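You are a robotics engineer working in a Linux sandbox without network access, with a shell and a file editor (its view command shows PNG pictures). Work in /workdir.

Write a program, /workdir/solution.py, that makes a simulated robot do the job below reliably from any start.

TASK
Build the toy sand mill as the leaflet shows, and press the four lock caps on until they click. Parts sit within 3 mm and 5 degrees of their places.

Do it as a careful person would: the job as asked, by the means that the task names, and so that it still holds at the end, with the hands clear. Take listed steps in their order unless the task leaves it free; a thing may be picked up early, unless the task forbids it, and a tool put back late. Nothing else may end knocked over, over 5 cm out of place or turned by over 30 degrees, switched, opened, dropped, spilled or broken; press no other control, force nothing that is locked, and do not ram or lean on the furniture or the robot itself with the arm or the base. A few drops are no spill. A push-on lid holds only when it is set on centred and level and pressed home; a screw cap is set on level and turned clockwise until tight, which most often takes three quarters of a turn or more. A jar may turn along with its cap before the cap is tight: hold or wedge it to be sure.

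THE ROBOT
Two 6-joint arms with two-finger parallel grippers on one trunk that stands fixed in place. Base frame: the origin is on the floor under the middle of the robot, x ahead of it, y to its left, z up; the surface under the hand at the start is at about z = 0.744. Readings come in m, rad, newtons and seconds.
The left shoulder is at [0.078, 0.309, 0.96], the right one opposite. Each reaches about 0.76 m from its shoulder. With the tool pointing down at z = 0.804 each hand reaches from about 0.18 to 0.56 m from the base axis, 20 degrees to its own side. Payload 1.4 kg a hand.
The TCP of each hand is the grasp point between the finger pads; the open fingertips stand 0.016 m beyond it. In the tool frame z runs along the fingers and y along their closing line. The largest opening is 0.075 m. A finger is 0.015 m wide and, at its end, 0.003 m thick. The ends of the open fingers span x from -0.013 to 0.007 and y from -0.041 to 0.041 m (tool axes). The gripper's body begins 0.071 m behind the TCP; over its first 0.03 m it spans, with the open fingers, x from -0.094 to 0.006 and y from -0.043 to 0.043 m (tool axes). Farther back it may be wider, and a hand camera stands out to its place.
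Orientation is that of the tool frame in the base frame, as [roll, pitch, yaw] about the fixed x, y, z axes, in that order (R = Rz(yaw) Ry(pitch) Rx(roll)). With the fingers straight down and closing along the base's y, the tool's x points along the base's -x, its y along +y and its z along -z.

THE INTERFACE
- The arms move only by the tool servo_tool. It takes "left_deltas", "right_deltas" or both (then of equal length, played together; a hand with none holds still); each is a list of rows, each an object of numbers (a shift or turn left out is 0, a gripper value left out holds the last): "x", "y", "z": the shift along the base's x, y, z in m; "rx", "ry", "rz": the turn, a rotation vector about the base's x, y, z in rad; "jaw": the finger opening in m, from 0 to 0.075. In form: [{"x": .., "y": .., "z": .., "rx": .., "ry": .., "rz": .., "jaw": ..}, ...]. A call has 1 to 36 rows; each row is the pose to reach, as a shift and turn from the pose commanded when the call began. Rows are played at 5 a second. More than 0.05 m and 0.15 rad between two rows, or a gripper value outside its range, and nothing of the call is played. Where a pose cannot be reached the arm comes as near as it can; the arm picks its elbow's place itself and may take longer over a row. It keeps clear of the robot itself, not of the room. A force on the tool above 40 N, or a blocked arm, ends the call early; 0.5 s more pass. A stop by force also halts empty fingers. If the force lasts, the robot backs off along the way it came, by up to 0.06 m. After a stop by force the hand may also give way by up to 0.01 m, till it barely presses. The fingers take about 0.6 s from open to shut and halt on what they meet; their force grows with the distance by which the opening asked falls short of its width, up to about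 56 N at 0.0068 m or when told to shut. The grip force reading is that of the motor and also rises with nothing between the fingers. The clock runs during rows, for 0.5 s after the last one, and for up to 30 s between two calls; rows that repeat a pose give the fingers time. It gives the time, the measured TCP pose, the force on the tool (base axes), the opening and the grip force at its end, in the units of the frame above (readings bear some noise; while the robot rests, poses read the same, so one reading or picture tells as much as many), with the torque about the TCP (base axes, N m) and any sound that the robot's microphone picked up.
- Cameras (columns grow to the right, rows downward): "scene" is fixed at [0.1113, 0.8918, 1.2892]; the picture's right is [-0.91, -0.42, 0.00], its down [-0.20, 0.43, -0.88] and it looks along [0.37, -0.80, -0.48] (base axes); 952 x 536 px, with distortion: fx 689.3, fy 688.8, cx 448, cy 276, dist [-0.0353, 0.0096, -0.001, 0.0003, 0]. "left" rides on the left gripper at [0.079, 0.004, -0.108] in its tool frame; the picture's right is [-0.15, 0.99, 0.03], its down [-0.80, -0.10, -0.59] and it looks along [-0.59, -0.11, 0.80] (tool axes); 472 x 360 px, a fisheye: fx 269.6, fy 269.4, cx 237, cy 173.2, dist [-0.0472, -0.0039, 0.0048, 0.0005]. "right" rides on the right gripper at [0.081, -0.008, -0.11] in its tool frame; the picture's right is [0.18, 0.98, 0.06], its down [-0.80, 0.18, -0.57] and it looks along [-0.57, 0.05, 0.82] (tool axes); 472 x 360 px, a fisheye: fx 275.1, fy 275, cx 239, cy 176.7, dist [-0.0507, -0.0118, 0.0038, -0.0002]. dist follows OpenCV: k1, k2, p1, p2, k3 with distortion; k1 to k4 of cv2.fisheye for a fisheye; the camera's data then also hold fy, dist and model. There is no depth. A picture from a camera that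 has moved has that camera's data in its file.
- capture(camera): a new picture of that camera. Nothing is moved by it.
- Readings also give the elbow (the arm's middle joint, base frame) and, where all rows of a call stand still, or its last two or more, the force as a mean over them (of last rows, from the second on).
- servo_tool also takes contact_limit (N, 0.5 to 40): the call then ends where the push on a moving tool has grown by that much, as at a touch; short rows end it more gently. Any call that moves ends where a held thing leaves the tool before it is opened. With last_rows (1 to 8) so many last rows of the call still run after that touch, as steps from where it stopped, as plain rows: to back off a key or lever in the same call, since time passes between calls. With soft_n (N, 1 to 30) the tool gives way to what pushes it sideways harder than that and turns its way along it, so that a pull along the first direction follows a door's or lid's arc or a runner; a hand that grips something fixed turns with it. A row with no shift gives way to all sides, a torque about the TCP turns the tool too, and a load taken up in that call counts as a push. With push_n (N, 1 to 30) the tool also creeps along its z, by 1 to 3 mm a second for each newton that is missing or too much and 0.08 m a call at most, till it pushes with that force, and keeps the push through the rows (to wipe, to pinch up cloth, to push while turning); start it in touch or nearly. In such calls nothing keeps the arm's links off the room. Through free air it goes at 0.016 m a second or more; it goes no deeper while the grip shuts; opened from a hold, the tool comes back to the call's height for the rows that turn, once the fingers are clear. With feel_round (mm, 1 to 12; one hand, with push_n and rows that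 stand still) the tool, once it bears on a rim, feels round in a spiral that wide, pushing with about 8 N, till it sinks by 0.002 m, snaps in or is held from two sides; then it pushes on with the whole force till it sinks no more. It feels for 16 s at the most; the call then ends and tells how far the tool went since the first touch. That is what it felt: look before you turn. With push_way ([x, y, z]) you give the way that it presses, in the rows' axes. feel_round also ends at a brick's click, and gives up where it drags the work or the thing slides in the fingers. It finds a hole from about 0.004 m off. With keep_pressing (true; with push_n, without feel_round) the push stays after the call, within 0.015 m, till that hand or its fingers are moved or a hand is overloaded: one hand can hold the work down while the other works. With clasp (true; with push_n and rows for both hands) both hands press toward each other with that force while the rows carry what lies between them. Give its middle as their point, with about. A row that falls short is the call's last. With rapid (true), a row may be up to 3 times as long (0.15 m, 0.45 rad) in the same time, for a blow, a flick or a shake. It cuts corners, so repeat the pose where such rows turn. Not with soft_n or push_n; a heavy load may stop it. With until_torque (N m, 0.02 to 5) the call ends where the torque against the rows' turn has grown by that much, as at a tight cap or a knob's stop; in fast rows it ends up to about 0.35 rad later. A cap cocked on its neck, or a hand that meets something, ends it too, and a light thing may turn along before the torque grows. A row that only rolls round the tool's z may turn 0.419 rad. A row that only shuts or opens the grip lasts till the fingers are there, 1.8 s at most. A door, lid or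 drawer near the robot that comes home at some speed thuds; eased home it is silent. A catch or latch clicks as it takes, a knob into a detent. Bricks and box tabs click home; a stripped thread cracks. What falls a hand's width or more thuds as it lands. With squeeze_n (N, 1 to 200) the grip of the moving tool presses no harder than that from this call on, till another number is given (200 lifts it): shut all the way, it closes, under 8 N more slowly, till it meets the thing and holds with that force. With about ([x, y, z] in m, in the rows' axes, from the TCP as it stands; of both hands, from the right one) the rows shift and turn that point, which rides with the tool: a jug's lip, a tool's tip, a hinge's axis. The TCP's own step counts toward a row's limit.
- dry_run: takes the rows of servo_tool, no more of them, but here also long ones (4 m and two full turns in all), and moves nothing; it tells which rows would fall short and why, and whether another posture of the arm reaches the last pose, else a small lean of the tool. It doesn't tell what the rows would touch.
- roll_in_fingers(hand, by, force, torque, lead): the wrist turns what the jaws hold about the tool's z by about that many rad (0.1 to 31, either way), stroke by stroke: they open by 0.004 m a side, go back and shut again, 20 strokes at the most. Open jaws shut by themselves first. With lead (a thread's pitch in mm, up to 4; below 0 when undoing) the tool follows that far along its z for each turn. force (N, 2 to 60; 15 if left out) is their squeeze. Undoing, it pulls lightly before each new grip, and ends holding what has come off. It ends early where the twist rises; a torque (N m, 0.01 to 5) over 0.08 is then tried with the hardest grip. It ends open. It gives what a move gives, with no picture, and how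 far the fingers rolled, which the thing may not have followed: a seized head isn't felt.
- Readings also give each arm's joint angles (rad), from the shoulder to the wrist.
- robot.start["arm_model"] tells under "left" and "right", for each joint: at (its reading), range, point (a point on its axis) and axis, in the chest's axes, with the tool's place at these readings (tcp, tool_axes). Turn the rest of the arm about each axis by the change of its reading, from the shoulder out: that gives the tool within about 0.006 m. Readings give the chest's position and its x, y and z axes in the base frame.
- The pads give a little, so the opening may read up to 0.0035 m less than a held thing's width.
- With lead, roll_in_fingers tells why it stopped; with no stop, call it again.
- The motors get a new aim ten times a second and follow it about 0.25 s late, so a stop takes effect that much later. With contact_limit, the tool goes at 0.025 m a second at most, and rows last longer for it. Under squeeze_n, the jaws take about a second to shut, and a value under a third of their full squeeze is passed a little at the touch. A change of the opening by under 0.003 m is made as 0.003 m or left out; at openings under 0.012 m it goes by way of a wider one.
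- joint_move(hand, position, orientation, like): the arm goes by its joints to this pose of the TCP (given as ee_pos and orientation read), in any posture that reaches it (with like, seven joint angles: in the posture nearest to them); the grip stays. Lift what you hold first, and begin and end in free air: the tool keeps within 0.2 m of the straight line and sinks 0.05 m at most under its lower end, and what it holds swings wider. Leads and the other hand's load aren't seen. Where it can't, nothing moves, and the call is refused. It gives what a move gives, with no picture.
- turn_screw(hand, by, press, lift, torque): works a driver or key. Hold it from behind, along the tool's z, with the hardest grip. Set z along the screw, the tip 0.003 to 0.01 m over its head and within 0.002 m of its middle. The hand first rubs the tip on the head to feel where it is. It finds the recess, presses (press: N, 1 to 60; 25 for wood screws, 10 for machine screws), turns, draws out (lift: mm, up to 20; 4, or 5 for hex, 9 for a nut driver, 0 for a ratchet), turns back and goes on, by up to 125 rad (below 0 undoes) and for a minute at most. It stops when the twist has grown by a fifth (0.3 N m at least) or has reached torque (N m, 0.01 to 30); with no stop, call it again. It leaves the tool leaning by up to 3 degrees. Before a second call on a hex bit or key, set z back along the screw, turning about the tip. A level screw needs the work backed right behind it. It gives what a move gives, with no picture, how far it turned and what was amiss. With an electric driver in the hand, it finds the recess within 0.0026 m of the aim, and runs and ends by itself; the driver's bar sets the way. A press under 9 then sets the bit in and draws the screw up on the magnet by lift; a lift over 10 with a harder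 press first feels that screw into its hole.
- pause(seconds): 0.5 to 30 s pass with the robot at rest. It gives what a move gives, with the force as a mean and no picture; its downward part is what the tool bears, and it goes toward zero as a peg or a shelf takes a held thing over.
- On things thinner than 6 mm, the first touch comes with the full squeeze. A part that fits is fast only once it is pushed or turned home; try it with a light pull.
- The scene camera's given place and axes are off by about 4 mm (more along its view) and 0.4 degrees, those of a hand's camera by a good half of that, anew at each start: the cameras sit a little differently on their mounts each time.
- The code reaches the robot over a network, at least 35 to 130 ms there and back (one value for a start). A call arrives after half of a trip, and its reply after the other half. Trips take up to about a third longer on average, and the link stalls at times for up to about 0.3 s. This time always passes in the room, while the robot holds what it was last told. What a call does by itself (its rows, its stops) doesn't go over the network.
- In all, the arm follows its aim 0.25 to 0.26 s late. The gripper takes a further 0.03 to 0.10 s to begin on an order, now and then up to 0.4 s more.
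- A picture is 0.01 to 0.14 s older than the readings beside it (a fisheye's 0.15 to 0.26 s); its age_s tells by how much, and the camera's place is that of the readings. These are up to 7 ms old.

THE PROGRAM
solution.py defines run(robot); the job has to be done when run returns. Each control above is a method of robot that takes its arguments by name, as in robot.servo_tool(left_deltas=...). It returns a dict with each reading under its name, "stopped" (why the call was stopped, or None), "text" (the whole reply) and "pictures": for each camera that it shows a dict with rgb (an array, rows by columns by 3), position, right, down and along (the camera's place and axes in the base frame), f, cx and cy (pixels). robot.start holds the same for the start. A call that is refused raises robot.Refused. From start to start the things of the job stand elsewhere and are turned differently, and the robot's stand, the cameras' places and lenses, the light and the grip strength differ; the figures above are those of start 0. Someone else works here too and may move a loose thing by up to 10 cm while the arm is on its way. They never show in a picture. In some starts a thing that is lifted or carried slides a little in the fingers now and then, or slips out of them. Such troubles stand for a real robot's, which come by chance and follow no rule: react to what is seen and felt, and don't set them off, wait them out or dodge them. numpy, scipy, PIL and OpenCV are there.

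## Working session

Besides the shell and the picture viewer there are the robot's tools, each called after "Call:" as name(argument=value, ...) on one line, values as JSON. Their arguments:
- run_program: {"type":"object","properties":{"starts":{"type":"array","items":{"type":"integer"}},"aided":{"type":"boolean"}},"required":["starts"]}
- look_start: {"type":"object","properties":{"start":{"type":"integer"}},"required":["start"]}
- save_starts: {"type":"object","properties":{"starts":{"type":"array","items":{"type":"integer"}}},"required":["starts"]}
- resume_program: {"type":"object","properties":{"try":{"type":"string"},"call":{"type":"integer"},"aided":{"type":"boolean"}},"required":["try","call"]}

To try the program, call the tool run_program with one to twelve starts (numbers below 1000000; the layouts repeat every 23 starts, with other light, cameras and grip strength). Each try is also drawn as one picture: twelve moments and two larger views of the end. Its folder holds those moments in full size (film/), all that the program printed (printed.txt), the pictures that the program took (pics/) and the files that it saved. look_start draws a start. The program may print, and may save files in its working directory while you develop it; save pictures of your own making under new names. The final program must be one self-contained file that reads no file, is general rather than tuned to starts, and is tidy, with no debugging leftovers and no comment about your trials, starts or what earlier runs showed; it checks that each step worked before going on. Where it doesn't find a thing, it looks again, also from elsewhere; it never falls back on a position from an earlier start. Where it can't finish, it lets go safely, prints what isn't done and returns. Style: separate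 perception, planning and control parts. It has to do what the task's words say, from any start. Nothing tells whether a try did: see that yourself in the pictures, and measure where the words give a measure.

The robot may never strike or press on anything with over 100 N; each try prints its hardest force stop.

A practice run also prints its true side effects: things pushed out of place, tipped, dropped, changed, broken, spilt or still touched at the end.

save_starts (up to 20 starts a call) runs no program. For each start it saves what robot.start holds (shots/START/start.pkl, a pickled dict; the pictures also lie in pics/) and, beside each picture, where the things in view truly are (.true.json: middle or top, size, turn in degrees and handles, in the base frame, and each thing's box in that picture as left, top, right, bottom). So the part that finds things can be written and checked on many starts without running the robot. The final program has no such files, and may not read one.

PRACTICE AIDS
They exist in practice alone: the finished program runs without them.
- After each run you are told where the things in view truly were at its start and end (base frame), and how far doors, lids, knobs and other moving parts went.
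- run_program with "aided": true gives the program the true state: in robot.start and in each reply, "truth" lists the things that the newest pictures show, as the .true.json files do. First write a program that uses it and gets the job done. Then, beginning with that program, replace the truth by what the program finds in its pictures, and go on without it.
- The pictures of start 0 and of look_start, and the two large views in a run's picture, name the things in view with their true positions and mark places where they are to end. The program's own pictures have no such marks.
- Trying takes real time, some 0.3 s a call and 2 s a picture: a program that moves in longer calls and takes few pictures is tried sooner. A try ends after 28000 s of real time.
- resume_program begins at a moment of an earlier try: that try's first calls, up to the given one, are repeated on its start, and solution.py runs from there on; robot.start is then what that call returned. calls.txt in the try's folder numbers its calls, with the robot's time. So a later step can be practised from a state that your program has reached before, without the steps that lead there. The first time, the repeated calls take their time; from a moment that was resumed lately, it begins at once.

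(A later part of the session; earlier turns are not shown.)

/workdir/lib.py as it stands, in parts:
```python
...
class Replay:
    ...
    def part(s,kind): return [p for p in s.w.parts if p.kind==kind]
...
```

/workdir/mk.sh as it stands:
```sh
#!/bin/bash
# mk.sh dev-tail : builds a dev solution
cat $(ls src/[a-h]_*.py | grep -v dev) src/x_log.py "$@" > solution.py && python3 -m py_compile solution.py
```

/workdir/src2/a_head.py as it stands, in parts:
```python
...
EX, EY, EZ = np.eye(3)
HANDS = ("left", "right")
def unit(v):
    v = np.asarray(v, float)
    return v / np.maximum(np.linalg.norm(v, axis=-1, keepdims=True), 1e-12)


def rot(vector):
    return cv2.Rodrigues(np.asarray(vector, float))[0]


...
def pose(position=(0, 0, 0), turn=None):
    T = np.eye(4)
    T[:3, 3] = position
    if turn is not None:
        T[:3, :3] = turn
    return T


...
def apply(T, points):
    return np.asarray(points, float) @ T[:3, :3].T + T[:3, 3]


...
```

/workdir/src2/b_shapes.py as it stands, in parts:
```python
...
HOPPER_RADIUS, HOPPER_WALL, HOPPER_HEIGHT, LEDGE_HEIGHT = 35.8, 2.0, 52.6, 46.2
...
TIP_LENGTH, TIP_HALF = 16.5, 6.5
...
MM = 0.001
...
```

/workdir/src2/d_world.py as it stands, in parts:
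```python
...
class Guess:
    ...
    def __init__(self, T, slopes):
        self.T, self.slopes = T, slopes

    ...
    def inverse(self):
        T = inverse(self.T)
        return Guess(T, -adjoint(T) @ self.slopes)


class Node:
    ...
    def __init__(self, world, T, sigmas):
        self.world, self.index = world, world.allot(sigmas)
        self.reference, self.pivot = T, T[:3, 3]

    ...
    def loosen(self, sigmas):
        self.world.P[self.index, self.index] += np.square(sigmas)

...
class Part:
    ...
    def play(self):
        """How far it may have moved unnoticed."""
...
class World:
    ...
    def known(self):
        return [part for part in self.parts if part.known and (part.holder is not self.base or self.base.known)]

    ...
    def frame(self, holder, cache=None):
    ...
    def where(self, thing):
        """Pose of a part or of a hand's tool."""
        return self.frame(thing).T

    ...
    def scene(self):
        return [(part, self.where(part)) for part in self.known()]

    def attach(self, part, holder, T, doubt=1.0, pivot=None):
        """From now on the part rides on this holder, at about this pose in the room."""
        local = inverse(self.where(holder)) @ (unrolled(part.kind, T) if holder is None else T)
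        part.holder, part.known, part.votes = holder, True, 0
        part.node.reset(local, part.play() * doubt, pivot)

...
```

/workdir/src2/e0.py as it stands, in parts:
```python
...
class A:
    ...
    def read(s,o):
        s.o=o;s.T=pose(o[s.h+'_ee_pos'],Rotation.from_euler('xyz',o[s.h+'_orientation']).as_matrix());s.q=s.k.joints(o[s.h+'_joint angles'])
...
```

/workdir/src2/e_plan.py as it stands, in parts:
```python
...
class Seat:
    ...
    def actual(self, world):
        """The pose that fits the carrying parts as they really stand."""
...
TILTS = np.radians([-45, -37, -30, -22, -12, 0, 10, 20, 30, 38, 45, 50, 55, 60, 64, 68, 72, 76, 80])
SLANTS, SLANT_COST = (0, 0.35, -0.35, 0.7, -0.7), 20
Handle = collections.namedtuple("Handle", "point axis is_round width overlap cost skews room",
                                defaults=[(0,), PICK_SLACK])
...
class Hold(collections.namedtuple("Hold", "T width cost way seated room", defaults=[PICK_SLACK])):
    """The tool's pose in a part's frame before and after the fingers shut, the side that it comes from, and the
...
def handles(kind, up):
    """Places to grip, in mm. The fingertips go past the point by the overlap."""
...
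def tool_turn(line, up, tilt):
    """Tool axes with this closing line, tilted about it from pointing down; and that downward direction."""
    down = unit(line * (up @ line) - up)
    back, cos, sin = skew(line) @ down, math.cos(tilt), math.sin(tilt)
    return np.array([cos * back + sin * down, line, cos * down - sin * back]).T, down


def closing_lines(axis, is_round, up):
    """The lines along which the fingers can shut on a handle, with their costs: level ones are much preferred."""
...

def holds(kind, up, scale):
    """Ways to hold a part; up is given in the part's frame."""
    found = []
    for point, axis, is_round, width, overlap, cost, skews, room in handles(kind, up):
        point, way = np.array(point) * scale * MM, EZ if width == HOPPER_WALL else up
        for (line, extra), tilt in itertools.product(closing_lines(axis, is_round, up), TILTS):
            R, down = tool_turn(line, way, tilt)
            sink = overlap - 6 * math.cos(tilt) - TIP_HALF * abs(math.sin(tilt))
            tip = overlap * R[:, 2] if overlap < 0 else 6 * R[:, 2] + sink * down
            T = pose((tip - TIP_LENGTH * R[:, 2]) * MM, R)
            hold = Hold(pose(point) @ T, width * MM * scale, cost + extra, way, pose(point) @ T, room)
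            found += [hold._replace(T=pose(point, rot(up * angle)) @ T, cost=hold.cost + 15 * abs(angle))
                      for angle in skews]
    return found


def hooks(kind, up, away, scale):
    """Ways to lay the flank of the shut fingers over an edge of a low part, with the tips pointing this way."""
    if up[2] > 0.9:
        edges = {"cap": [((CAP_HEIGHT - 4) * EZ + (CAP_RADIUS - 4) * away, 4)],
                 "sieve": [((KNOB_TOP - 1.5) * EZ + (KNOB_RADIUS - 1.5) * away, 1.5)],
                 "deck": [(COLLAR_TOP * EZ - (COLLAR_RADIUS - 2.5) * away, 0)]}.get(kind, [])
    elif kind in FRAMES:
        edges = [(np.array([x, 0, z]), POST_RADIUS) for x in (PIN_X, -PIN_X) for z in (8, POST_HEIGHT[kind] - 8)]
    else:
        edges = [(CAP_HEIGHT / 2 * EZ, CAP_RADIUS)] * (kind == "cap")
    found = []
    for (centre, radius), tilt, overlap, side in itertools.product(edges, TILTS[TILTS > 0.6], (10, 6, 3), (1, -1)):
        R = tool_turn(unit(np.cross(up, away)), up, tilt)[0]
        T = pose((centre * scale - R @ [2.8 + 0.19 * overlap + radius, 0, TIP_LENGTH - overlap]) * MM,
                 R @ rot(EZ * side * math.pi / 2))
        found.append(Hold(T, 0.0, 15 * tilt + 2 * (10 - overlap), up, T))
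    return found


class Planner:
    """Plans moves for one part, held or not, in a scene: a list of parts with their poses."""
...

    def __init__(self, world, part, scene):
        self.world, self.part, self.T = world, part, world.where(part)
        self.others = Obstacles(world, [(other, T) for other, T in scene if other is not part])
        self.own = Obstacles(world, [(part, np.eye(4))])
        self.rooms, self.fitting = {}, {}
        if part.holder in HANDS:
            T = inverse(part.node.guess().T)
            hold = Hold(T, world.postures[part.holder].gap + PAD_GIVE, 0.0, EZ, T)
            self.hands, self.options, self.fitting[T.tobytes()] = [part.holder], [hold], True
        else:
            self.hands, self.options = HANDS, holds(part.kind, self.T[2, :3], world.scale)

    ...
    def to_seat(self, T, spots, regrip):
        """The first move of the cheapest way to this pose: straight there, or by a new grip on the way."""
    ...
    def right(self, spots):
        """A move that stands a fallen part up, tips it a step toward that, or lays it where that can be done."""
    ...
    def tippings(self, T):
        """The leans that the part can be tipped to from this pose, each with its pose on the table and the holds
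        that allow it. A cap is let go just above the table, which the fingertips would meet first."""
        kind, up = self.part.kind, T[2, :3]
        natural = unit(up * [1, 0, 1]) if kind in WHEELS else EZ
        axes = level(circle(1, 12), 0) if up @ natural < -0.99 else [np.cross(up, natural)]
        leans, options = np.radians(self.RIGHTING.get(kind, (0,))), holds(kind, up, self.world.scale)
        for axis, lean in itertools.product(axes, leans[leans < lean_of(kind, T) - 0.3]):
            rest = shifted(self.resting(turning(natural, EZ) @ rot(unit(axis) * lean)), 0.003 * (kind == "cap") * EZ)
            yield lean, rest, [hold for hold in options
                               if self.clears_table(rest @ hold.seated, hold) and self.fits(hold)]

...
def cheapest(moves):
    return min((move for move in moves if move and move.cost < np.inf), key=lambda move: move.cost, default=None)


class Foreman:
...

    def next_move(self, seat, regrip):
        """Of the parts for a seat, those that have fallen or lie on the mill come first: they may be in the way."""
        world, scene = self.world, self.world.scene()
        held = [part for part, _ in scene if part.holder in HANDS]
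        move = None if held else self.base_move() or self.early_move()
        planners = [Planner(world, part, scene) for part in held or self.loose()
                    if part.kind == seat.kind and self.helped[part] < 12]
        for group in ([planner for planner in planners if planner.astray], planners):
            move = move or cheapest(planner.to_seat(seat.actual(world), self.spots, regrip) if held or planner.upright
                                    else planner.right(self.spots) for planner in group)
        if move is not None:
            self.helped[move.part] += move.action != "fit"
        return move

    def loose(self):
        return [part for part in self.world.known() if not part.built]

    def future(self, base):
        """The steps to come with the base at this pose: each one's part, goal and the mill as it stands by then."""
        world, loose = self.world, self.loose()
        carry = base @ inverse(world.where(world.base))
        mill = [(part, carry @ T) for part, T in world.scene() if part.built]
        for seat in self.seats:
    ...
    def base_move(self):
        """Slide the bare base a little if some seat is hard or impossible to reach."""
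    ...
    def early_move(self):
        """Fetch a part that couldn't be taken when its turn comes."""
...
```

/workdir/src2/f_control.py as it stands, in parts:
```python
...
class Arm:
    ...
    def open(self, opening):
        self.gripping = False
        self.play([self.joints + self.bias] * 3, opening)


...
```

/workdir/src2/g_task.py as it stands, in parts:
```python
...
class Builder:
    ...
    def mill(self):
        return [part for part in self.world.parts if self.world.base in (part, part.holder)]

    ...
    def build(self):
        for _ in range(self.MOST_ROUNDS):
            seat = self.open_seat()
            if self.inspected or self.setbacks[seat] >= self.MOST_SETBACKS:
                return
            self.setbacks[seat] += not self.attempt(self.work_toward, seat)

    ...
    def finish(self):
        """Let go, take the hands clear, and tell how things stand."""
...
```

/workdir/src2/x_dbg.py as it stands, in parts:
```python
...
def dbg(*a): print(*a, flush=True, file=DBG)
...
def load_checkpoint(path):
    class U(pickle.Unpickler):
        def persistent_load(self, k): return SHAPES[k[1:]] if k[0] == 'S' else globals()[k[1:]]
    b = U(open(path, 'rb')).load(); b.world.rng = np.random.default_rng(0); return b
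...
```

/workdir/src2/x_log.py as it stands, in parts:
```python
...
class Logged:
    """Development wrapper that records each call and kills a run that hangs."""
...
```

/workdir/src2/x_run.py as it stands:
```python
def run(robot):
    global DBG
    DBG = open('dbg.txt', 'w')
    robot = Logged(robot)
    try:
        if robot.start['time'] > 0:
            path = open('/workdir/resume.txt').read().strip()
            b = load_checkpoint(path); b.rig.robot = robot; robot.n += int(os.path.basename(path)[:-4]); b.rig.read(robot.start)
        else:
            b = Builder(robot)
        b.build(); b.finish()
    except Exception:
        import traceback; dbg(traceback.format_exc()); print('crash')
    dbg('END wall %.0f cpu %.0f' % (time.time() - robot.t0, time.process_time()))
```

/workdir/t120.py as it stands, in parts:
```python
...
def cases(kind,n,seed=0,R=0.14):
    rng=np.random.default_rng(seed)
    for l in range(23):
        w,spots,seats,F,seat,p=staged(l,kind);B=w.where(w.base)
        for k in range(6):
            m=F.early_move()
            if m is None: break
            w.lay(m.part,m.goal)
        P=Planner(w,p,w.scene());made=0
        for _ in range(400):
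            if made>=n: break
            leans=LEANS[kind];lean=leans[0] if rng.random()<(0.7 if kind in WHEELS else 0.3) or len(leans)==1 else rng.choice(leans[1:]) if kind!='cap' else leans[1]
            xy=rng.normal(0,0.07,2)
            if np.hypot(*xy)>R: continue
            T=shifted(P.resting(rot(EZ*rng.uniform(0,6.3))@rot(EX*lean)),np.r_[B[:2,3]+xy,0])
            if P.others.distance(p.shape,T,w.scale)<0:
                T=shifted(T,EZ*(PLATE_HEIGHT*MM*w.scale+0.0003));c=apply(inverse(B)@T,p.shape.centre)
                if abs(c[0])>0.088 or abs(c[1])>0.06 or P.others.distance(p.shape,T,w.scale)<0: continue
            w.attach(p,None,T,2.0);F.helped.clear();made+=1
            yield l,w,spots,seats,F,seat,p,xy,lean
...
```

```bash
cd /workdir && (SRC=src timeout 570 python3 t15.py 0 > o1.txt &  SRC=src2 timeout 570 python3 t15.py 0 > o2.txt; wait); wc -l o1.txt o2.txt; paste <(cut -d' ' -f1,2 o1.txt) <(cut -d' ' -f2 o2.txt) | tr '\n' ';'; echo; diff <(cut -d' ' -f1,3- o1.txt) <(cut -d' ' -f1,3- o2.txt)
```

```text
  23 o1.txt
  23 o2.txt
  46 total
0 17s	17s;1 17s	17s;2 15s	15s;3 11s	11s;4 13s	13s;5 37s	39s;6 13s	14s;7 10s	11s;8 12s	12s;9 15s	15s;10 15s	15s;11 16s	14s;12 11s	12s;13 13s	13s;14 15s	15s;15 20s	21s;16 42s	45s;17 19s	20s;18 16s	16s;19 16s	17s;20 18s	20s;21 12s	12s;22 18s	18s;
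12c12
< 11 ta:R38p2>(5) sh:R45p2>(4) sh:R30(0) sh:R72p12>(13) sh:R20(0) bi:R60>(7) bi:R20(1) ta:R20(0) ta:R20(0) sm:R30p8>(6) sm:R20(1) de:R30(0) ca:R30(1) ca:R38(2) ca:R20(1) ca:R20(1) ho:R30(1) si:R30(1)
---
> 11 sh:R45p2>(5) sh:R20(0) sh:R72p12>(13) sh:R20(0) bi:L55p34>(18) bi:R20(1) ta:R20(0) ta:R30p2(3) sm:R30p8>(6) sm:R20(1) de:R30(0) ca:R30(1) ca:R38(2) ca:R20(1) ca:R20(1) ho:R30(1) si:R30(1)
```

```bash
cd /workdir && rm -rf src2 && cp -r src src2 && python3 - <<'E'
f='/workdir/src2/e_plan.py';s=open(f).read()
def sub(a,b):
    global s
    assert s.count(a)==1,a
    s=s.replace(a,b)
sub(s[s.index('def holds(kind, up, scale):'):s.index('def hooks(kind')],'''def closing_lines(axis, is_round, up, slanted):
    """The lines along which the fingers can shut on a handle, with their costs: level ones, or slanted ones too."""
    steepness = abs(axis @ up)
    if not is_round:
        return [(side * axis, 0) for side in (1, -1) if steepness < (0.75 if slanted else 0.4)]
    if steepness > 0.9:
        return [(rot(axis * k * math.pi / 12) @ EX, 0) for k in range(24)]
    return [(rot(axis * slant) @ unit(np.cross(axis, up)) * side, 10 * abs(slant))
            for slant in (SLANTS if slanted else [0]) for side in (1, -1)]


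def holds(kind, up, scale, slanted=False):
    """Ways to hold a part; up is given in the part's frame."""
    found = []
    for point, axis, is_round, width, overlap, cost, skews, room in handles(kind, up):
        point, way = np.array(point) * scale * MM, EZ if width == HOPPER_WALL else up
        for (line, extra), tilt in itertools.product(closing_lines(axis, is_round, up, slanted), TILTS):
            R, down = tool_turn(line, way, tilt)
            sink = overlap - 6 * math.cos(tilt) - TIP_HALF * abs(math.sin(tilt))
            tip = overlap * R[:, 2] if overlap < 0 else 6 * R[:, 2] + sink * down
            T = pose((tip - TIP_LENGTH * R[:, 2]) * MM, R)
            found += [Hold(pose(point, rot(up * angle)) @ T, width * MM * scale, cost + extra + 15 * abs(angle), way,
                           pose(point) @ T, room) for angle in skews]
    return found


''')
sub('Handle = collections','SLANTS = np.radians([-55, -40, -20, 0, 20, 40, 55])\nHandle = collections')
sub('''    def __init__(self, world, part, scene):
        self.world, self.part, self.T = world, part, world.where(part)''','''    def __init__(self, world, part, scene, slanted=False):
        self.world, self.part, self.T, self.slanted = world, part, world.where(part), slanted''')
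sub('holds(part.kind, self.T[2, :3], world.scale)','holds(part.kind, self.T[2, :3], world.scale, slanted)')
sub('holds(kind, up, self.world.scale)','holds(kind, up, self.world.scale, self.slanted)')
sub(s[s.index('    def next_move(self, seat, regrip):'):s.index('    def loose(self):')],'''    def next_move(self, seat, regrip):
        """A slanted hold is the last resort."""
        held = [part for part in self.world.known() if part.holder in HANDS]
        parts = [part for part in held or self.loose() if part.kind == seat.kind and self.helped[part] < 12]
        move = None if held else self.base_move() or self.early_move()
        move = move or self.step_move(seat, parts, regrip, False) or self.step_move(seat, parts, regrip, True)
        if move is not None:
            self.helped[move.part] += move.action != "fit"
        return move

    def step_move(self, seat, parts, regrip, slanted):
        """Of the parts for a seat, those that have fallen or lie on the mill come first: they may be in the way."""
        def plan(planner):
            if planner.upright or planner.part.holder in HANDS:
                return planner.to_seat(seat.actual(self.world), self.spots, regrip)
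            return planner.right(self.spots)

        planners = [Planner(self.world, part, self.world.scene(), slanted) for part in parts]
        return (cheapest(plan(planner) for planner in planners if planner.astray)
                or cheapest(plan(planner) for planner in planners if not planner.astray))

''')
open(f,'w').write(s)
E
grep -n "def scene" -A4 src/d_world.py; grep -n "def known" -A3 src/d_world.py
sed -i 's/        if m is None:\n            m=F.early_move()/X/' t120.py
python3 - <<'E'
s=open('/workdir/t120.py').read()
s=s.replace("            m=F.early_move()\n            if m is None: bad","            m=F.early_move() or F.step_move(seat,[p],False,True)\n            if m is None: bad")
s=s.replace("            w.attach(p,None,T,2.0);F.helped","            if (np.abs(apply(inverse(B)@T,p.shape.centre)[:2])<[0.05,0.046]).all(): continue\n            w.attach(p,None,T,2.0);F.helped")
s=s.replace("        if m is None:\n            m=F.early_move() or","        if m is None:\n            out.append('*');m=F.early_move() or")
open('/workdir/t120.py','w').write(s)
E
export SRC=src2; python3 t110.py; (timeout 550 python3 t120.py 3 small tall hopper > o1.txt &  timeout 550 python3 t120.py 3 cap sieve > o2.txt; wait); cat o1.txt o2.txt
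```

```text
237:    def scene(self):
238-        return [(part, self.where(part)) for part in self.known()]
239-
240-    def attach(self, part, holder, T, doubt=1.0, pivot=None):
241-        """From now on the part rides on this holder, at about this pose in the room."""
213:    def known(self):
214-        return [part for part in self.parts if part.known and (part.holder is not self.base or self.base.known)]
215-
216-    def held(self, hand):
[0.503  0.052  0.7407] 11.0
[0.5697 0.0918 0.777 ] 0.0002703924825952759 [] sm:L20p20>(10)
small 69 bad 3 nopick 3 124s * * 4:76,-4,l35 * * 14:120,-44,l35 * * 17:75,26,l35
tall 69 bad 1 nopick 1 117s * 2:118,44,l90 *
hopper 69 bad 5 nopick 5 285s * 4:118,44,l68 * 5:123,-34,l68 * 10:84,-9,l180 * 13:83,47,l68 * 20:-117,69,l68
cap 69 bad 19 nopick 19 183s * 0:-89,-44,l90 * 0:7,-52,l90 * * * * 2:48,70,l90 * 2:-44,-26,l90 * 3:44,41,l90 * 3:118,-20,l90 * 4:69,-12,l90 * 4:14,49,l90 * 4:51,59,l90 * 5:59,5,l90 * 7:64,26,l90 * 8:76,-4,l90 * * * * 11:72,12,l90 * 12:-77,21,l90 * 14:-28,51,l90 * 14:9,-56,l90 * * 16:71,-10,l90 * * * * 19:106,11,l90 * 20:91,32,l90 *
sieve 69 bad 20 nopick 20 243s * 0:-85,-0,l142 * 1:92,44,l0 * 2:118,-20,l142 * * 4:127,-3,l0 * 4:115,64,l142 * 7:54,-43,l0 * 9:118,44,l142 * 9:81,-76,l142 * 11:76,-105,l142 * * 12:15,-47,l0 * 13:86,21,l142 * 13:50,-50,l0 * 14:101,44,l142 * 15:106,-12,l142 * * * 17:86,-4,l142 * * 17:-47,42,l0 * 19:89,33,l142 * 19:88,-66,l142 * 21:-48,-45,l142 * 22:68,-3,l142
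```

```bash
cd /workdir && (SRC=src timeout 570 python3 t15.py 0 > o1.txt &  SRC=src2 timeout 570 python3 t15.py 0 > o2.txt; wait); wc -l o1.txt o2.txt; diff <(cut -d' ' -f1,3- o1.txt) <(cut -d' ' -f1,3- o2.txt) && echo "plans identical"; cp src2/e_plan.py src/e_plan.py && ./mk.sh src/x_dbg.py src/x_run.py; awk 'length>121' src/e_plan.py
```

```text
  23 o1.txt
  23 o2.txt
  46 total
plans identical
```

Call:
run_program(starts=[262])

```text
start 262: the program ran to its end; ended at 795 s after 499 calls; force stops 0; side effects: none; picture: runs/056_start262/film.png
truly, at the start (base frame, m): mill base middle [0.503, 0.052, 0.753], turned 11.0 degrees; short side frame middle [0.649, 0.346, 0.775], turned 77.0 degrees; short side frame middle [0.316, 0.229, 0.775], turned -105.0 degrees; big paddle wheel middle [0.363, -0.165, 0.774], turned 160.0 degrees; tall side frame middle [0.473, 0.321, 0.789], turned -89.0 degrees; tall side frame middle [0.6, 0.386, 0.789], turned 62.0 degrees; small paddle wheel middle [0.548, 0.579, 0.766], turned -178.0 degrees; top deck middle [0.57, -0.244, 0.751], turned -114.0 degrees; sand hopper middle [0.362, 0.531, 0.767], turned 175.0 degrees; hopper sieve middle [0.659, -0.032, 0.752], turned 72.0 degrees; lock cap middle [0.322, -0.264, 0.749], turned 164.0 degrees; lock cap middle [0.483, -0.135, 0.749], turned 13.0 degrees; lock cap middle [0.3, -0.026, 0.749], turned 9.0 degrees; lock cap middle [0.569, -0.158, 0.749], turned 37.0 degrees
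truly, at the end (base frame, m): mill base middle [0.503, 0.052, 0.753], turned 11.0 degrees; short side frame middle [0.51, 0.018, 0.786], turned 11.0 degrees; short side frame middle [0.497, 0.085, 0.786], turned -169.0 degrees; big paddle wheel middle [0.504, 0.051, 0.792], turned -169.0 degrees; tall side frame middle [0.497, 0.085, 0.855], turned -169.0 degrees; tall side frame middle [0.51, 0.018, 0.855], turned 11.0 degrees; small paddle wheel middle [0.504, 0.051, 0.858], turned -169.0 degrees; top deck middle [0.503, 0.052, 0.899], turned -169.0 degrees; sand hopper middle [0.504, 0.051, 0.922], turned 106.0 degrees; hopper sieve middle [0.503, 0.051, 0.953], turned 94.0 degrees; lock cap middle [0.459, 0.078, 0.902], turned 179.0 degrees; lock cap middle [0.547, 0.025, 0.902], turned 37.0 degrees; lock cap middle [0.534, 0.092, 0.902], turned 67.0 degrees; lock cap middle [0.473, 0.011, 0.902], turned 31.0 degrees
Setback: the tall side frame doesn't go in
The sand mill is built, and all four caps clicked.
```

```bash
cd /workdir && grep -n "MOVE\|SETBACK" runs/056_start262/dbg.txt | head -14; sed -n '150,200p' runs/055_start262/calls.txt | tr '\n' ';'; echo; ls runs/055_start262/pics | grep png | sed -n '72,100p' | tr '\n' ' '; cat src/x_log.py; grep -n "def lose" -A8 src/d_world.py;  grep -n "def suppose" -A6 src/d_world.py
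```

```text
15:MOVE short left tilt 20 width 9 fit cost 0.5 [317.9 230.7 739.7] -> [497.9  88.  750.9] call 24 wall 40 cpu 14
35:MOVE short left tilt 30 width 18 fit cost 3.1 [649.2 347.5 739.4] -> [511.7  20.9 750.7] call 47 wall 74 cpu 17
64:MOVE big left tilt 30 width 32 fit cost 1.8 [ 366.1 -162.9  772.2] -> [505.6  54.6 791.6] call 77 wall 108 cpu 20
95:MOVE tall left tilt 20 width 9 fit cost 0.4 [474.  322.4 739.5] -> [498.9  87.5 806.1] call 109 wall 145 cpu 23
164:SETBACK the tall side frame doesn't go in
165:MOVE tall left tilt 20 width 10 relay cost 3.6 [499.8  84.9 869.5] -> [380.  220.  740.1] call 184 wall 268 cpu 29
167:MOVE tall left tilt 20 width 9 fit cost 1.3 [380.7 215.1 740. ] -> [499.5  87.8 806.3] call 189 wall 281 cpu 31
186:MOVE tall left tilt 20 width 18 fit cost 2.8 [601.1 387.1 740.1] -> [513.2  21.2 806.5] call 210 wall 315 cpu 33
221:MOVE small left tilt 30 width 32 fit cost 1.8 [549.5 579.6 764.9] -> [505.8  54.5 857.3] call 245 wall 361 cpu 36
257:MOVE deck right tilt 38 width 47 fit cost 1.4 [ 572.4 -239.2  740.5] -> [506.5  54.4 887.7] call 281 wall 421 cpu 39
282:MOVE cap left tilt 30 width 18 fit cost 0.9 [303.7 -23.9 740.2] -> [537.   95.7 893.7] call 308 wall 474 cpu 46
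312:MOVE cap left tilt 38 width 18 fit cost 2.1 [ 486.9 -130.9  740.3] -> [550.5  28.9 894.1] call 340 wall 548 cpu 50
337:MOVE cap right tilt 30 width 18 fit cost 1.2 [ 571.7 -154.1  740.2] -> [476.7  13.4 894.1] call 366 wall 599 cpu 53
364:MOVE cap left tilt 38 width 18 fit cost 2.0 [ 326.9 -259.3  740.6] -> [463.1  80.4 894.3] call 396 wall 667 cpu 57
150 239.2 s servo_tool;151 240.6 s servo_tool;152 241.9 s servo_tool;153 243.4 s servo_tool;154 245.4 s servo_tool;155 245.4 s capture;156 245.5 s capture;157 250.5 s servo_tool;158 250.5 s capture;159 250.6 s capture;160 252.5 s servo_tool;161 253.9 s servo_tool;162 255.4 s servo_tool;163 255.4 s capture;164 255.5 s capture;165 257.0 s servo_tool;166 258.4 s servo_tool;167 258.4 s capture;168 258.4 s capture;169 260.6 s servo_tool;170 263.1 s servo_tool;171 264.2 s servo_tool;172 266.6 s servo_tool;173 266.6 s capture;174 266.7 s capture;175 274.4 s servo_tool;176 274.4 s capture;177 276.9 s servo_tool;178 276.9 s capture;179 278.3 s servo_tool;180 279.9 s servo_tool;181 281.4 s servo_tool;182 283.4 s servo_tool;183 283.4 s capture;184 283.5 s capture;185 287.8 s servo_tool;186 289.0 s servo_tool;187 291.1 s servo_tool;188 291.2 s capture;189 296.1 s servo_tool;190 296.1 s capture;191 296.2 s capture;192 298.8 s servo_tool;193 298.8 s capture;194 298.9 s capture;195 308.2 s servo_tool;196 308.2 s capture;197 308.3 s capture;198 311.4 s servo_tool;199 311.5 s capture;200 311.5 s capture;
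188_scene.png 193_left.png 194_scene.png 196_left.png 198_left.png 204_left.png 205_scene.png 209_scene.png 211_left.png 212_scene.png 214_left.png 215_scene.png 217_left.png 218_scene.png 220_left.png 221_scene.png 222_scene.png 224_left.png 225_scene.png 227_left.png 228_scene.png 230_left.png 231_scene.png 233_left.png 234_scene.png 235_scene.png 237_left.png 238_scene.png 240_left.png 
import pickle, time, os, sys, threading, faulthandler
class Logged:
    """Development wrapper that records each call and kills a run that hangs."""
    LIMIT = 3000
    def __init__(self, robot):
        self.r = robot; self.start = robot.start; self.Refused = robot.Refused
        self.f = open('log.pkl', 'wb'); self.n = 0; self.t0 = self.last = time.time()
        self.put('start', {}, robot.start)
        threading.Thread(target=self.dog, daemon=True).start()
    def dog(self):
        while time.time() - self.last < 300 and time.time() - self.t0 < self.LIMIT + 120: time.sleep(2)
        print('WATCHDOG', flush=True); faulthandler.dump_traceback(open('hang.txt', 'w')); os._exit(3)
    def put(self, name, kw, out):
        o = dict(out); o['pictures'] = {c: dict(p, rgb=cv2.imencode('.png', p['rgb'])[1]) for c, p in (out.get('pictures') or {}).items()}
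        pickle.dump((name, kw, o), self.f); self.f.flush(); self.n += 1
    def __getattr__(self, name):
        fn = getattr(self.r, name)
        def call(**kw):
            if time.time() - self.t0 > self.LIMIT: raise SystemError('time limit of the dev run')
            t = time.time(); out = fn(**kw); out['wall'] = time.time() - t; self.last = time.time()
            self.put(name, kw, out); self.out = out
            odd = [l for l in out['text'].split('\n') if not l.startswith(('left_', 'right_', 'chest ', 'time:', 'left joints allow', 'right joints allow', 'taken', 'stops so far'))]
            if odd and name != 'capture' and 'DBG' in globals(): dbg('      !!', self.n - 1, odd)
            return out
        return call
269:    def lose(self, part):
270-        """The part is somewhere on the table, likely near the spot under its last place."""
271-        self.suppose(part, self.resting(part, pose(self.where(part)[:3, 3])))
272-
273-    def advance(self, postures):
274-        """Take in new readings."""
275-        for hand, posture in postures.items():
276-            self.arms[hand].drift(posture.joints, np.abs(posture.joints - self.postures.get(hand, posture).joints))
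277-        self.postures = dict(postures)
264:    def suppose(self, part, T):
265-        """The part is to be looked for near this pose."""
266-        self.attach(part, None, T)
267-        part.known = False
268-
269-    def lose(self, part):
270-        """The part is somewhere on the table, likely near the spot under its last place."""
```

```bash
cd /workdir && cat > src/x_slip.py <<'E'
def run(robot):
    global DBG
    DBG = open('dbg.txt', 'w')
    robot = Logged(robot)
    try:
        b = load_checkpoint('/workdir/runs/056_start262/ck/245.pkl'); b.rig.robot = robot
        b.rig.read(dict(robot.start, stopped='slip')); w = b.world
        for p in b.mill(): p.node.loosen(p.play() * 1.5)
        p = [p for p in w.parts if p.kind == 'small'][0]; arm = b.rig.arms['left']
        w.attach(p, 'left', arm.tool); arm.gripping = True; b.handler.picked_at = arm.tool
        print(robot.start['stopped'], arm.gap)
        b.build(); b.finish()
    except Exception:
        import traceback; dbg(traceback.format_exc()); print('crash')
E
./mk.sh src/x_dbg.py src/x_slip.py; sed -n '95,186p' runs/056_start262/dbg.txt | cut -c1-150
```

```text
MOVE tall left tilt 20 width 9 fit cost 0.4 [474.  322.4 739.5] -> [498.9  87.5 806.1] call 109 wall 145 cpu 23
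      pic 48 left tall 141/1.00
      pic 49 left tall 140/0.97
   seen [-0.6  1.1 -2.2  3.1  1.4  1.5]
     settle [-0.3  0.8 -0.7 -0.8  0.2 -3.3]
   gap 8.8 of 9.4
      pic 50 left tall 134/0.94
      pic 51 scene tall 66/0.95
   in hand [  0.1   0.4  -0.8  -6.4 -12.   -2.1] gap 8.7
      regain tall  BETTER 0.84 -> 0.95 [  1.8   2.    0.  -15.4  15.9 -54.9]
      pic 52 left tall 148/0.95 base 65/0.95 short 47/0.77
      pic 53 scene tall 90/1.00 base 66/1.00 short 61/0.97
     settle [ 0.4  0.   0.9 -5.2 -4.8 -0.1]
      pic 54 left tall 148/0.88 base 72/0.99 short 41/0.67
      pic 55 scene tall 88/0.98 base 66/1.00 short 60/0.97
   seen [-0.2  0.5  0.9 -3.6 -4.5  1.8]
   in [ -3.9   2.1 -13.3   1.1   4.8   1.7] [-2.9  1.9  4.2]
      pic 56 left tall 148/0.94 base 66/0.98 short 46/0.71
      pic 57 scene tall 89/0.99 base 66/1.00 short 61/0.96
     settle [-0.4  0.4  2.  -3.9 -4.2  6. ]
     settle [-0.4  0.6  2.  -5.8 -3.4  8. ]
     settle [-0.3  0.5  2.  -7.4 -3.4 10.3]
     settle [-0.3  0.5  2.  -7.4 -3.4 10.3]
      pic 58 left tall 148/0.91 base 72/1.00 short 40/0.66
      pic 59 scene tall 87/0.98 base 66/1.00 short 60/0.94
   seen [-0.8  0.3  1.6 -7.2 -2.5 12.4]
   in [ -3.4   2.1 -12.7  -4.1   4.8  10.8] [-3.   2.1  5.3]
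   push 5 [ -3.6   2.2 -13.2  -3.2   5.4  12.2] [-2.4  1.   3.8]
      pic 60 left tall 147/0.93 base 65/0.95 short 64/0.73
      pic 61 scene tall 89/0.94 base 66/1.00 short 61/0.97
     settle [ 0.6  1.8  1.7 -1.6  0.4  8.1]
     settle [ -0.2   0.2   2.2 -11.9   4.3   5.6]
      pic 62 left tall 147/0.94 base 72/0.99 short 40/0.71
      pic 63 scene tall 87/0.98 base 66/1.00 short 59/0.99
   seen [ -0.5   0.    1.8 -10.4   3.2   6.9]
   in [ -2.9   1.9 -12.4  -6.3   9.1   4.6] [-3.7  2.7  4.8]
   push 5 [ -3.    1.9 -12.9  -6.7  10.4   5. ] [-2.7  1.3  3.4]
      pic 64 left tall 147/0.90 base 68/0.97 short 44/0.73
      pic 65 scene tall 89/0.99 base 66/1.00 short 62/0.96
     settle [ 0.6 -0.2 -0.5 -2.8 -2.4 -0.4]
      pic 66 left tall 147/0.89 base 71/0.97 short 41/0.70
      pic 67 scene tall 87/0.98 base 66/1.00 short 60/0.97
   seen [-0.   0.3 -1.3 -0.6 -0.6  0.3]
   in [ -3.7   2.4 -12.8   1.6   6.9   0.9] [-6.   2.9  4.6]
      pic 68 left tall 147/0.92 base 65/0.97 short 70/0.82
      pic 69 scene tall 87/0.97 base 66/1.00 short 62/0.98
     settle [-0.6  1.7  1.4 -2.8  3.3  3.4]
     settle [-0.4  1.6  1.4 -4.8  4.   3.8]
     settle [ 0.   1.6  1.4 -8.2  2.5 16.2]
     settle [-0.2  1.4  1.3 -9.8  3.3 16.5]
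      pic 70 left tall 147/0.93 base 71/1.00 short 41/0.71
      pic 71 scene tall 87/0.99 base 66/1.00 short 60/0.95
   seen [ -0.7   0.6   1.  -10.7   3.7  17.5]
     settle [ -0.4   1.    1.  -10.4   3.4  19. ]
     settle [ -1.    0.3   0.8 -12.    6.9   7.4]
     settle [-0.7  0.7  0.9 -9.   5.4  2.2]
     settle [ -0.8   0.5   1.  -10.8   5.3   4.3]
      pic 72 left tall 147/0.93 base 69/1.00 short 41/0.69
      pic 73 scene tall 87/1.00 base 66/1.00 short 60/0.95
   seen [ -0.6   0.2   1.1 -10.3   3.4   3.5]
   in [ -2.    1.2 -12.4 -10.4   2.3   2.2] [-6.4  2.5  5. ]
   push 5 [ -2.2   1.1 -13.   -9.3   3.2   3.4] [-3.2  0.7  4.7]
      pic 74 left tall 147/0.92 base 66/1.00 short 48/0.72
      pic 75 scene tall 89/0.98 base 66/1.00 short 61/0.97
      pic 76 left tall 147/0.92 base 72/1.00 short 39/0.67
      pic 77 scene tall 86/1.00 base 66/1.00 short 60/0.97
   seen [ 0.2  0.2  1.8 -3.5 -4.1  4.9]
   in [ -2.8   2.  -11.8  -3.3   1.5   6.6] [-6.1  3.3  4.6]
   push 5 [ -2.6   2.4 -12.4  -3.1   2.2   8.2] [-2.9  1.8  3.7]
SETBACK the tall side frame doesn't go in
MOVE tall left tilt 20 width 10 relay cost 3.6 [499.8  84.9 869.5] -> [380.  220.  740.1] call 184 wall 268 cpu 29
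      pic 78 left tall 143/0.99
MOVE tall left tilt 20 width 9 fit cost 1.3 [380.7 215.1 740. ] -> [499.5  87.8 806.3] call 189 wall 281 cpu 31
      pic 79 left tall 140/0.99
      pic 80 left tall 142/0.96
   seen [ 0.2  0.1 -3.3 -1.2  3.1  0.6]
     settle [-0.7  0.3 -0.7  0.5  2.9  0.2]
   gap 8.9 of 9.4
      pic 81 left tall 136/0.95
      pic 82 scene tall 79/0.99
   in hand [ 0.8 -0.1 -0.7  1.8 -4.7  3.6] gap 8.9
      pic 83 left tall 136/0.90 base 62/0.99 short 50/0.80
      pic 84 scene tall 86/1.00 base 66/1.00 short 60/0.99
      pic 85 left tall 136/0.95 base 68/0.98 short 39/0.69
      pic 86 scene tall 84/0.96 base 66/1.00 short 59/0.95
   seen [-0.6 -0.3  0.5  0.7 -5.3 -3. ]
   in [ -0.4   0.4  -1.   -4.5 -20.8 -10.8] [-3.5  2.9  1.4]
   push 5 [ -0.4  -0.   -1.1  -4.5 -20.9 -10.5] [-1.4 -0.4  1.5]
      pic 87 left tall 134/0.97 base 64/0.95 short 23/0.49
      pic 88 scene tall 109/1.00 base 66/1.00 short 51/0.94
   RESULT [-0.3 -0.2  0.1 -1.5 -2.6  4.7] [0.4 0.1 0.4]
MOVE tall left tilt 20 width 18 fit cost 2.8 [601.1 387.1 740.1] -> [513.2  21.2 806.5] call 210 wall 315 cpu 33
```

Call:
resume_program(try="055_start262", call=185)

```text
start 262: the program ran to its end; ended at 828 s after 296 calls; force stops 0; side effects: none; picture: runs/057_start262/film.png
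truly, at the start (base frame, m): mill base middle [0.503, 0.052, 0.753], turned 11.0 degrees; short side frame middle [0.649, 0.346, 0.775], turned 77.0 degrees; short side frame middle [0.316, 0.229, 0.775], turned -105.0 degrees; big paddle wheel middle [0.363, -0.165, 0.774], turned 160.0 degrees; tall side frame middle [0.473, 0.321, 0.789], turned -89.0 degrees; tall side frame middle [0.6, 0.386, 0.789], turned 62.0 degrees; small paddle wheel middle [0.548, 0.579, 0.766], turned -178.0 degrees; top deck middle [0.57, -0.244, 0.751], turned -114.0 degrees; sand hopper middle [0.362, 0.531, 0.767], turned 175.0 degrees; hopper sieve middle [0.659, -0.032, 0.752], turned 72.0 degrees; lock cap middle [0.322, -0.264, 0.749], turned 164.0 degrees; lock cap middle [0.483, -0.135, 0.749], turned 13.0 degrees; lock cap middle [0.3, -0.026, 0.749], turned 9.0 degrees; lock cap middle [0.569, -0.158, 0.749], turned 37.0 degrees
truly, at the end (base frame, m): mill base middle [0.502, 0.05, 0.753], turned 12.0 degrees; short side frame middle [0.509, 0.017, 0.786], turned 12.0 degrees; short side frame middle [0.495, 0.084, 0.786], turned -168.0 degrees; big paddle wheel middle [0.502, 0.049, 0.792], turned -168.0 degrees; tall side frame middle [0.495, 0.084, 0.855], turned -168.0 degrees; tall side frame middle [0.509, 0.017, 0.855], turned 12.0 degrees; small paddle wheel middle [0.502, 0.05, 0.858], turned -167.0 degrees; top deck middle [0.502, 0.05, 0.899], turned -168.0 degrees; sand hopper middle [0.502, 0.05, 0.922], turned 110.0 degrees; hopper sieve middle [0.501, 0.05, 0.953], turned 97.0 degrees; lock cap middle [0.457, 0.076, 0.902], turned -115.0 degrees; lock cap middle [0.546, 0.025, 0.902], turned 38.0 degrees; lock cap middle [0.532, 0.092, 0.902],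 turned 69.0 degrees; lock cap middle [0.472, 0.009, 0.902], turned 59.0 degrees
stopped in row 17 (left hand): the held thing left the tool; the commanded pose is now the measured one 0.0
Setback: the small paddle wheel has shifted in the fingers
Setback: the lock cap isn't where it was
The sand mill is built, and all four caps clicked.
```

```bash
cd /workdir && sed -n '1,75p' runs/057_start262/dbg.txt | cut -c1-170; grep -n "def regain" -A62 src/d_world.py
```

```text
   looking for small [546.1 127.9 764.9] 0.13
      pic 103 left small 68/0.97
      pic 104 scene small 26/0.88
      pic 105 left small 54/0.98
      pic 106 scene small 23/0.91
   examined small True [571.3  94.4 776.3] lean 1 []
   looking for small [571.3  94.4 776.3] 0.09840568008178022
      pic 107 left small 64/0.98
      pic 108 scene small 24/0.92
      pic 109 left small 55/0.89
      pic 110 scene small 24/0.92
   examined small True [571.8  93.7 775.7] lean 0 []
MOVE small left tilt 20 width 8 relay cost 10.8 [571.8  93.7 775.7] -> [500. 280. 765.] call 15 wall 35 cpu 18
      pic 111 left small 92/0.99
      regain small lost BETTER 0.00 -> 0.00 [  -1.6    4.     0.4 -283.   132.3    1. ]
      pic 112 left small 122/0.91
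   seen [  -1.9    5.6   -1.1 -285.3  140.9    1.4]
     settle [  2.1  -5.8   9.5 -13.4   9.4 -25. ]
     settle [  1.1  -1.    0.6  34.2   7.8 -20. ]
     settle [ -0.2  -0.7   0.   36.2   9.5 -23.7]
     settle [ -0.2  -0.4  -0.4  38.    8.9 -25.2]
   gap 6.1 of 7.7
      regain small lost BETTER 0.00 -> 0.86 [  -3.7    0.6  -16.1 -388.3  223.   220. ]
      pic 113 left small 160/0.86
      pic 114 scene small 9/1.00
   in hand [  -3.1   -0.   -16.1 -383.   218.5  205. ] gap 6.0
SETBACK the small paddle wheel has shifted in the fingers
MOVE small left tilt 13 width 7 relay cost 6.4 [570.8 100.  822.5] -> [560.  250.  765.1] call 27 wall 66 cpu 22
      pic 115 left small 149/0.83
MOVE small left tilt 20 width 32 fit cost 1.7 [569.2 255.6 764.7] -> [506.2  53.3 856.8] call 33 wall 85 cpu 23
      pic 116 left small 141/0.94
      pic 117 left small 166/0.99
   seen [-0.1 -1.  -1.5  4.1  6.6 -2.4]
     settle [-0.1 -0.4  0.6  9.2  5.1  3.3]
   gap 31.3 of 31.8
      pic 118 left small 157/0.99
      pic 119 scene small 58/0.75
   in hand [ 1.3 -0.2 -1.6  7.7 11.8 -0.1] gap 31.3
      pic 120 left small 160/0.90 base 30/0.97 tall 115/0.92 tall 104/1.00
      pic 121 scene small 35/0.86 base 66/0.98 tall 65/0.89 tall 44/0.94
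     settle [ 0.8  0.6  0.9 -3.9 -0.9 -2.8]
     settle [ 0.1  0.2 -1.  -4.   4.3 -4.9]
      pic 122 left small 142/0.91 base 32/0.96 tall 113/0.87 tall 112/0.91
      pic 123 scene small 26/0.92 base 66/0.98 tall 70/0.94 tall 38/0.94
   seen [-1.3 -0.3 -0.4 -3.5  6.  -3.1]
     settle [-0.5  0.6  0.1 -2.   2.4  1.5]
      pic 124 left small 141/0.92 base 33/0.94 tall 120/0.95 tall 111/0.93
      pic 125 scene small 25/0.92 base 66/0.98 tall 70/0.94 tall 38/0.95
   seen [-1.4  0.  -0.5 -0.8  3.8  1.6]
     settle [-0.1 -0.6 -0.3 -1.6  0.1 -6.6]
      pic 126 left small 140/0.91 base 34/0.96 tall 112/0.93 tall 110/0.88
      pic 127 scene small 22/0.82 base 66/0.98 tall 71/0.93 tall 38/0.95
   seen [-0.8 -0.1 -0.6  0.8  1.9 -4.7]
   in [ -0.6   0.7  -3.8  -5.8 -13.1 -14. ] [-2.   1.   0.4]
   push 3 [  0.    1.   -2.   -5.  -17.8 -12.4] [-0.9  0.5  0.3]
      pic 128 left small 112/0.92 base 26/1.00 tall 127/0.91 tall 125/0.94
      pic 129 scene small 26/0.96 base 66/1.00 tall 75/1.00 tall 39/0.97
   RESULT [  0.4  -0.3   0.4  28.8 -86.4  30.3] [0.5 0.2 1.4]
MOVE deck right tilt 38 width 46 fit cost 1.3 [ 572.  -238.9  740.6] -> [505.6  52.5 887.5] call 63 wall 134 cpu 26
      pic 130 right deck 196/0.99
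      pic 131 right deck 170/0.99
   seen [ 2.1  0.   0.8  4.4 -6.7  0.4]
     settle [-0.9 -0.6 -0.1  3.   1.1  8. ]
   gap 46.3 of 46.5
      pic 132 right deck 166/0.99
      pic 133 scene deck 16/0.87
   in hand [-0.9  0.2  0.4 -3.3 -1.6 -1.8] gap 46.3
      regain deck   0.79 -> 0.61 [  -3.5   -1.8   -8.9  100.5 -204.2   24.5]
      pic 134 right deck 166/0.79 base 0/0.00 tall 86/0.90 tall 60/0.85
      pic 135 scene deck 54/0.74 base 66/1.00 tall 75/0.99 tall 26/0.92
     settle [ 1.4 -0.8  1.3  7.4 -9.1 -2.9]
     settle [ 1.3 -0.5  1.1  4.4 -8.6  4.9]
     settle [ 1.1  0.1  1.   6.7 -6.2  7.2]
     settle [-0.  -1.1  0.8  8.  -0.9 -2.2]
      regain deck   0.77 -> 0.00 [  -6.7    6.1  -11.    72.1 -240.6 -100. ]
771:def regain(world, part, pictures):
772-    """Move a part's believed pose to where, some way around, its silhouette covers its colour best."""
773-    rng, local, holder = world.rng, part.node.guess().T, world.where(part.holder)
774-    centre = apply(local, part.shape.centre * world.scale)
775-    silhouettes = [Silhouette(world, picture, part, 0.02, 36) for picture in pictures]
776-
777-    def varied(step):
778-        step = step * part.play()
779-        return holder @ pose(centre + step[:3], rot(step[3:])) @ shifted(local, -centre)
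780-
781-    def loss(step):
782-        return 0.01 * step @ step - sum(silhouette.gains(varied(step)).sum() for silhouette in silhouettes)
783-
784-    steps = rng.normal(0, 9, (80, 6))
785-    for _ in range(12):
786-        best = np.array(sorted(steps, key=loss)[:12])
787-        steps = np.vstack([best[:3], rng.multivariate_normal(best.mean(0), 1.4 * np.cov(best.T) + 0.1 * np.eye(6), 45)])
788-    world.attach(part, part.holder, varied(steps[0]), 1.5)
789-
790-
791-def track(world, pictures, parts):
792-    """Follow parts through pictures of one moment. Gives those that are neither where they were nor near there.
793-    A part that has slid in the fingers may still match along its length, so a clearly better match is sought for it."""
794-    def observe():
795-        for picture in pictures:
796-            world.observe(picture, parts)
797-
798-    def match_in_hand(part):
799-        return next((p.matches[part] for p in pictures if p.name == part.holder and part in p.matches), (0, 0.0))
800-
801-    observe()
802-    for part in sorted(parts, key=lambda part: part is not world.base):
803-        lost, (count, share) = shown(pictures, part) is False, match_in_hand(part)
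804-        if not (lost or (count and share < 0.85)):
805-            continue
806-        before = world.x.copy(), world.P.copy(), part.node.reference, part.node.pivot
807-        matches = [picture.matches for picture in pictures]
808-        was = part.node.guess().T  # dev
809-        regain(world, part, pictures)
810-        observe()
811-        better = shown(pictures, part) and (lost or match_in_hand(part)[1] > share + 0.05 + 4 / count)
812-        dbg("      regain", part.kind, "lost" * lost, "BETTER" * bool(better), "%.2f -> %.2f" % (share, match_in_hand(part)[1]), difference(part.node.guess().T, was) * 1000)  # dev
813-        if not better:
814-            world.x, world.P, part.node.reference, part.node.pivot = before
815-            for picture, earlier in zip(pictures, matches):
816-                picture.matches = earlier
817-            if lost:
818-                yield part
819-
820-
821-def clearances(world, parts, points, far):
822-    """Each point's distance from the nearest of these parts, up to a limit."""
823-    nearest, scale = np.full(len(points), float(far)), world.scale
824-    for part in parts:
825-        T = world.where(part)
826-        middle = apply(T, part.shape.centre * scale)
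827-        near = np.flatnonzero(((points - middle) ** 2).sum(1) < (part.shape.radius * scale + far) ** 2)
828-        if len(near):
829-            distance = part.shape.distance(apply(inverse(T), points[near]) / scale) * scale
830-            nearest[near] = np.minimum(nearest[near], distance)
831-    return nearest
```

```bash
cd /workdir && python3 - <<'E'
from ed import *
sub('e_plan.py','''        point, way = np.array(point) * scale * MM, EZ if width == HOPPER_WALL else up
''','''        point, top = np.array(point) * scale * MM, EZ if width == HOPPER_WALL else up
''')
sub('e_plan.py','R, down = tool_turn(line, way, tilt)','R, down = tool_turn(line, top, tilt)')
sub('e_plan.py','''cost + extra + 15 * abs(angle), way,
                           pose(point) @ T, room)''','''cost + extra + 15 * abs(angle),
                           -down, pose(point) @ T, room)''')
E
./mk.sh src/x_dbg.py src/x_slip.py; diff bak/src_053/e_plan.py src/e_plan.py
```

```text
183a184
> SLANTS = np.radians([-55, -40, -20, 0, 20, 40, 55])
235,236c236,248
< def holds(kind, up, scale):
<     """Ways to hold a part with a level closing line; up is given in the part's frame."""
---
> def closing_lines(axis, is_round, up, slanted):
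>     """The lines along which the fingers can shut on a handle, with their costs: level ones, or slanted ones too."""
>     steepness = abs(axis @ up)
>     if not is_round:
>         return [(side * axis, 0) for side in (1, -1) if steepness < (0.75 if slanted else 0.4)]
>     if steepness > 0.9:
>         return [(rot(axis * k * math.pi / 12) @ EX, 0) for k in range(24)]
>     return [(rot(axis * slant) @ unit(np.cross(axis, up)) * side, 10 * abs(slant))
>             for slant in (SLANTS if slanted else [0]) for side in (1, -1)]
> 
> 
> def holds(kind, up, scale, slanted=False):
>     """Ways to hold a part; up is given in the part's frame."""
239,247c251,253
<         if not is_round:
<             lines = [axis, -axis] if abs(axis @ up) < 0.4 else []
<         elif abs(axis @ up) > 0.9:
<             lines = [rot(axis * k * math.pi / 12) @ EX for k in range(24)]
<         else:
<             lines = [unit(np.cross(axis, up)) * side for side in (1, -1)]
<         point, way = np.array(point) * scale * MM, EZ if width == HOPPER_WALL else up
<         for line, tilt in itertools.product(lines, TILTS):
<             R, down = tool_turn(line, way, tilt)
---
>         point, top = np.array(point) * scale * MM, EZ if width == HOPPER_WALL else up
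>         for (line, extra), tilt in itertools.product(closing_lines(axis, is_round, up, slanted), TILTS):
>             R, down = tool_turn(line, top, tilt)
251,252c257,258
<             hold = Hold(pose(point) @ T, width * MM * scale, cost, way, pose(point) @ T, room)
<             found += [hold._replace(T=pose(point, rot(up * angle)) @ T, cost=cost + 15 * abs(angle)) for angle in skews]
---
>             found += [Hold(pose(point, rot(up * angle)) @ T, width * MM * scale, cost + extra + 15 * abs(angle),
>                            -down, pose(point) @ T, room) for angle in skews]
281,282c287,288
<     def __init__(self, world, part, scene):
<         self.world, self.part, self.T = world, part, world.where(part)
---
>     def __init__(self, world, part, scene, slanted=False):
>         self.world, self.part, self.T, self.slanted = world, part, world.where(part), slanted
291c297
<             self.hands, self.options = HANDS, holds(part.kind, self.T[2, :3], world.scale)
---
>             self.hands, self.options = HANDS, holds(part.kind, self.T[2, :3], world.scale, slanted)
404c410
<         leans, options = np.radians(self.RIGHTING.get(kind, (0,))), holds(kind, up, self.world.scale)
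---
>         leans, options = np.radians(self.RIGHTING.get(kind, (0,))), holds(kind, up, self.world.scale, self.slanted)
501,503c507,509
<         """Of the parts for a seat, those that have fallen or lie on the mill come first: they may be in the way."""
<         world, scene = self.world, self.world.scene()
<         held = [part for part, _ in scene if part.holder in HANDS]
---
>         """A slanted hold is the last resort."""
>         held = [part for part in self.world.known() if part.holder in HANDS]
>         parts = [part for part in held or self.loose() if part.kind == seat.kind and self.helped[part] < 12]
505,509c511
<         planners = [Planner(world, part, scene) for part in held or self.loose()
<                     if part.kind == seat.kind and self.helped[part] < 12]
<         for group in ([planner for planner in planners if planner.astray], planners):
<             move = move or cheapest(planner.to_seat(seat.actual(world), self.spots, regrip) if held or planner.upright
<                                     else planner.right(self.spots) for planner in group)
---
>         move = move or self.step_move(seat, parts, regrip, False) or self.step_move(seat, parts, regrip, True)
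512a515,525
> 
>     def step_move(self, seat, parts, regrip, slanted):
>         """Of the parts for a seat, those that have fallen or lie on the mill come first: they may be in the way."""
>         def plan(planner):
>             if planner.upright or planner.part.holder in HANDS:
>                 return planner.to_seat(seat.actual(self.world), self.spots, regrip)
>             return planner.right(self.spots)
> 
>         planners = [Planner(self.world, part, self.world.scene(), slanted) for part in parts]
>         return (cheapest(plan(planner) for planner in planners if planner.astray)
>                 or cheapest(plan(planner) for planner in planners if not planner.astray))
```

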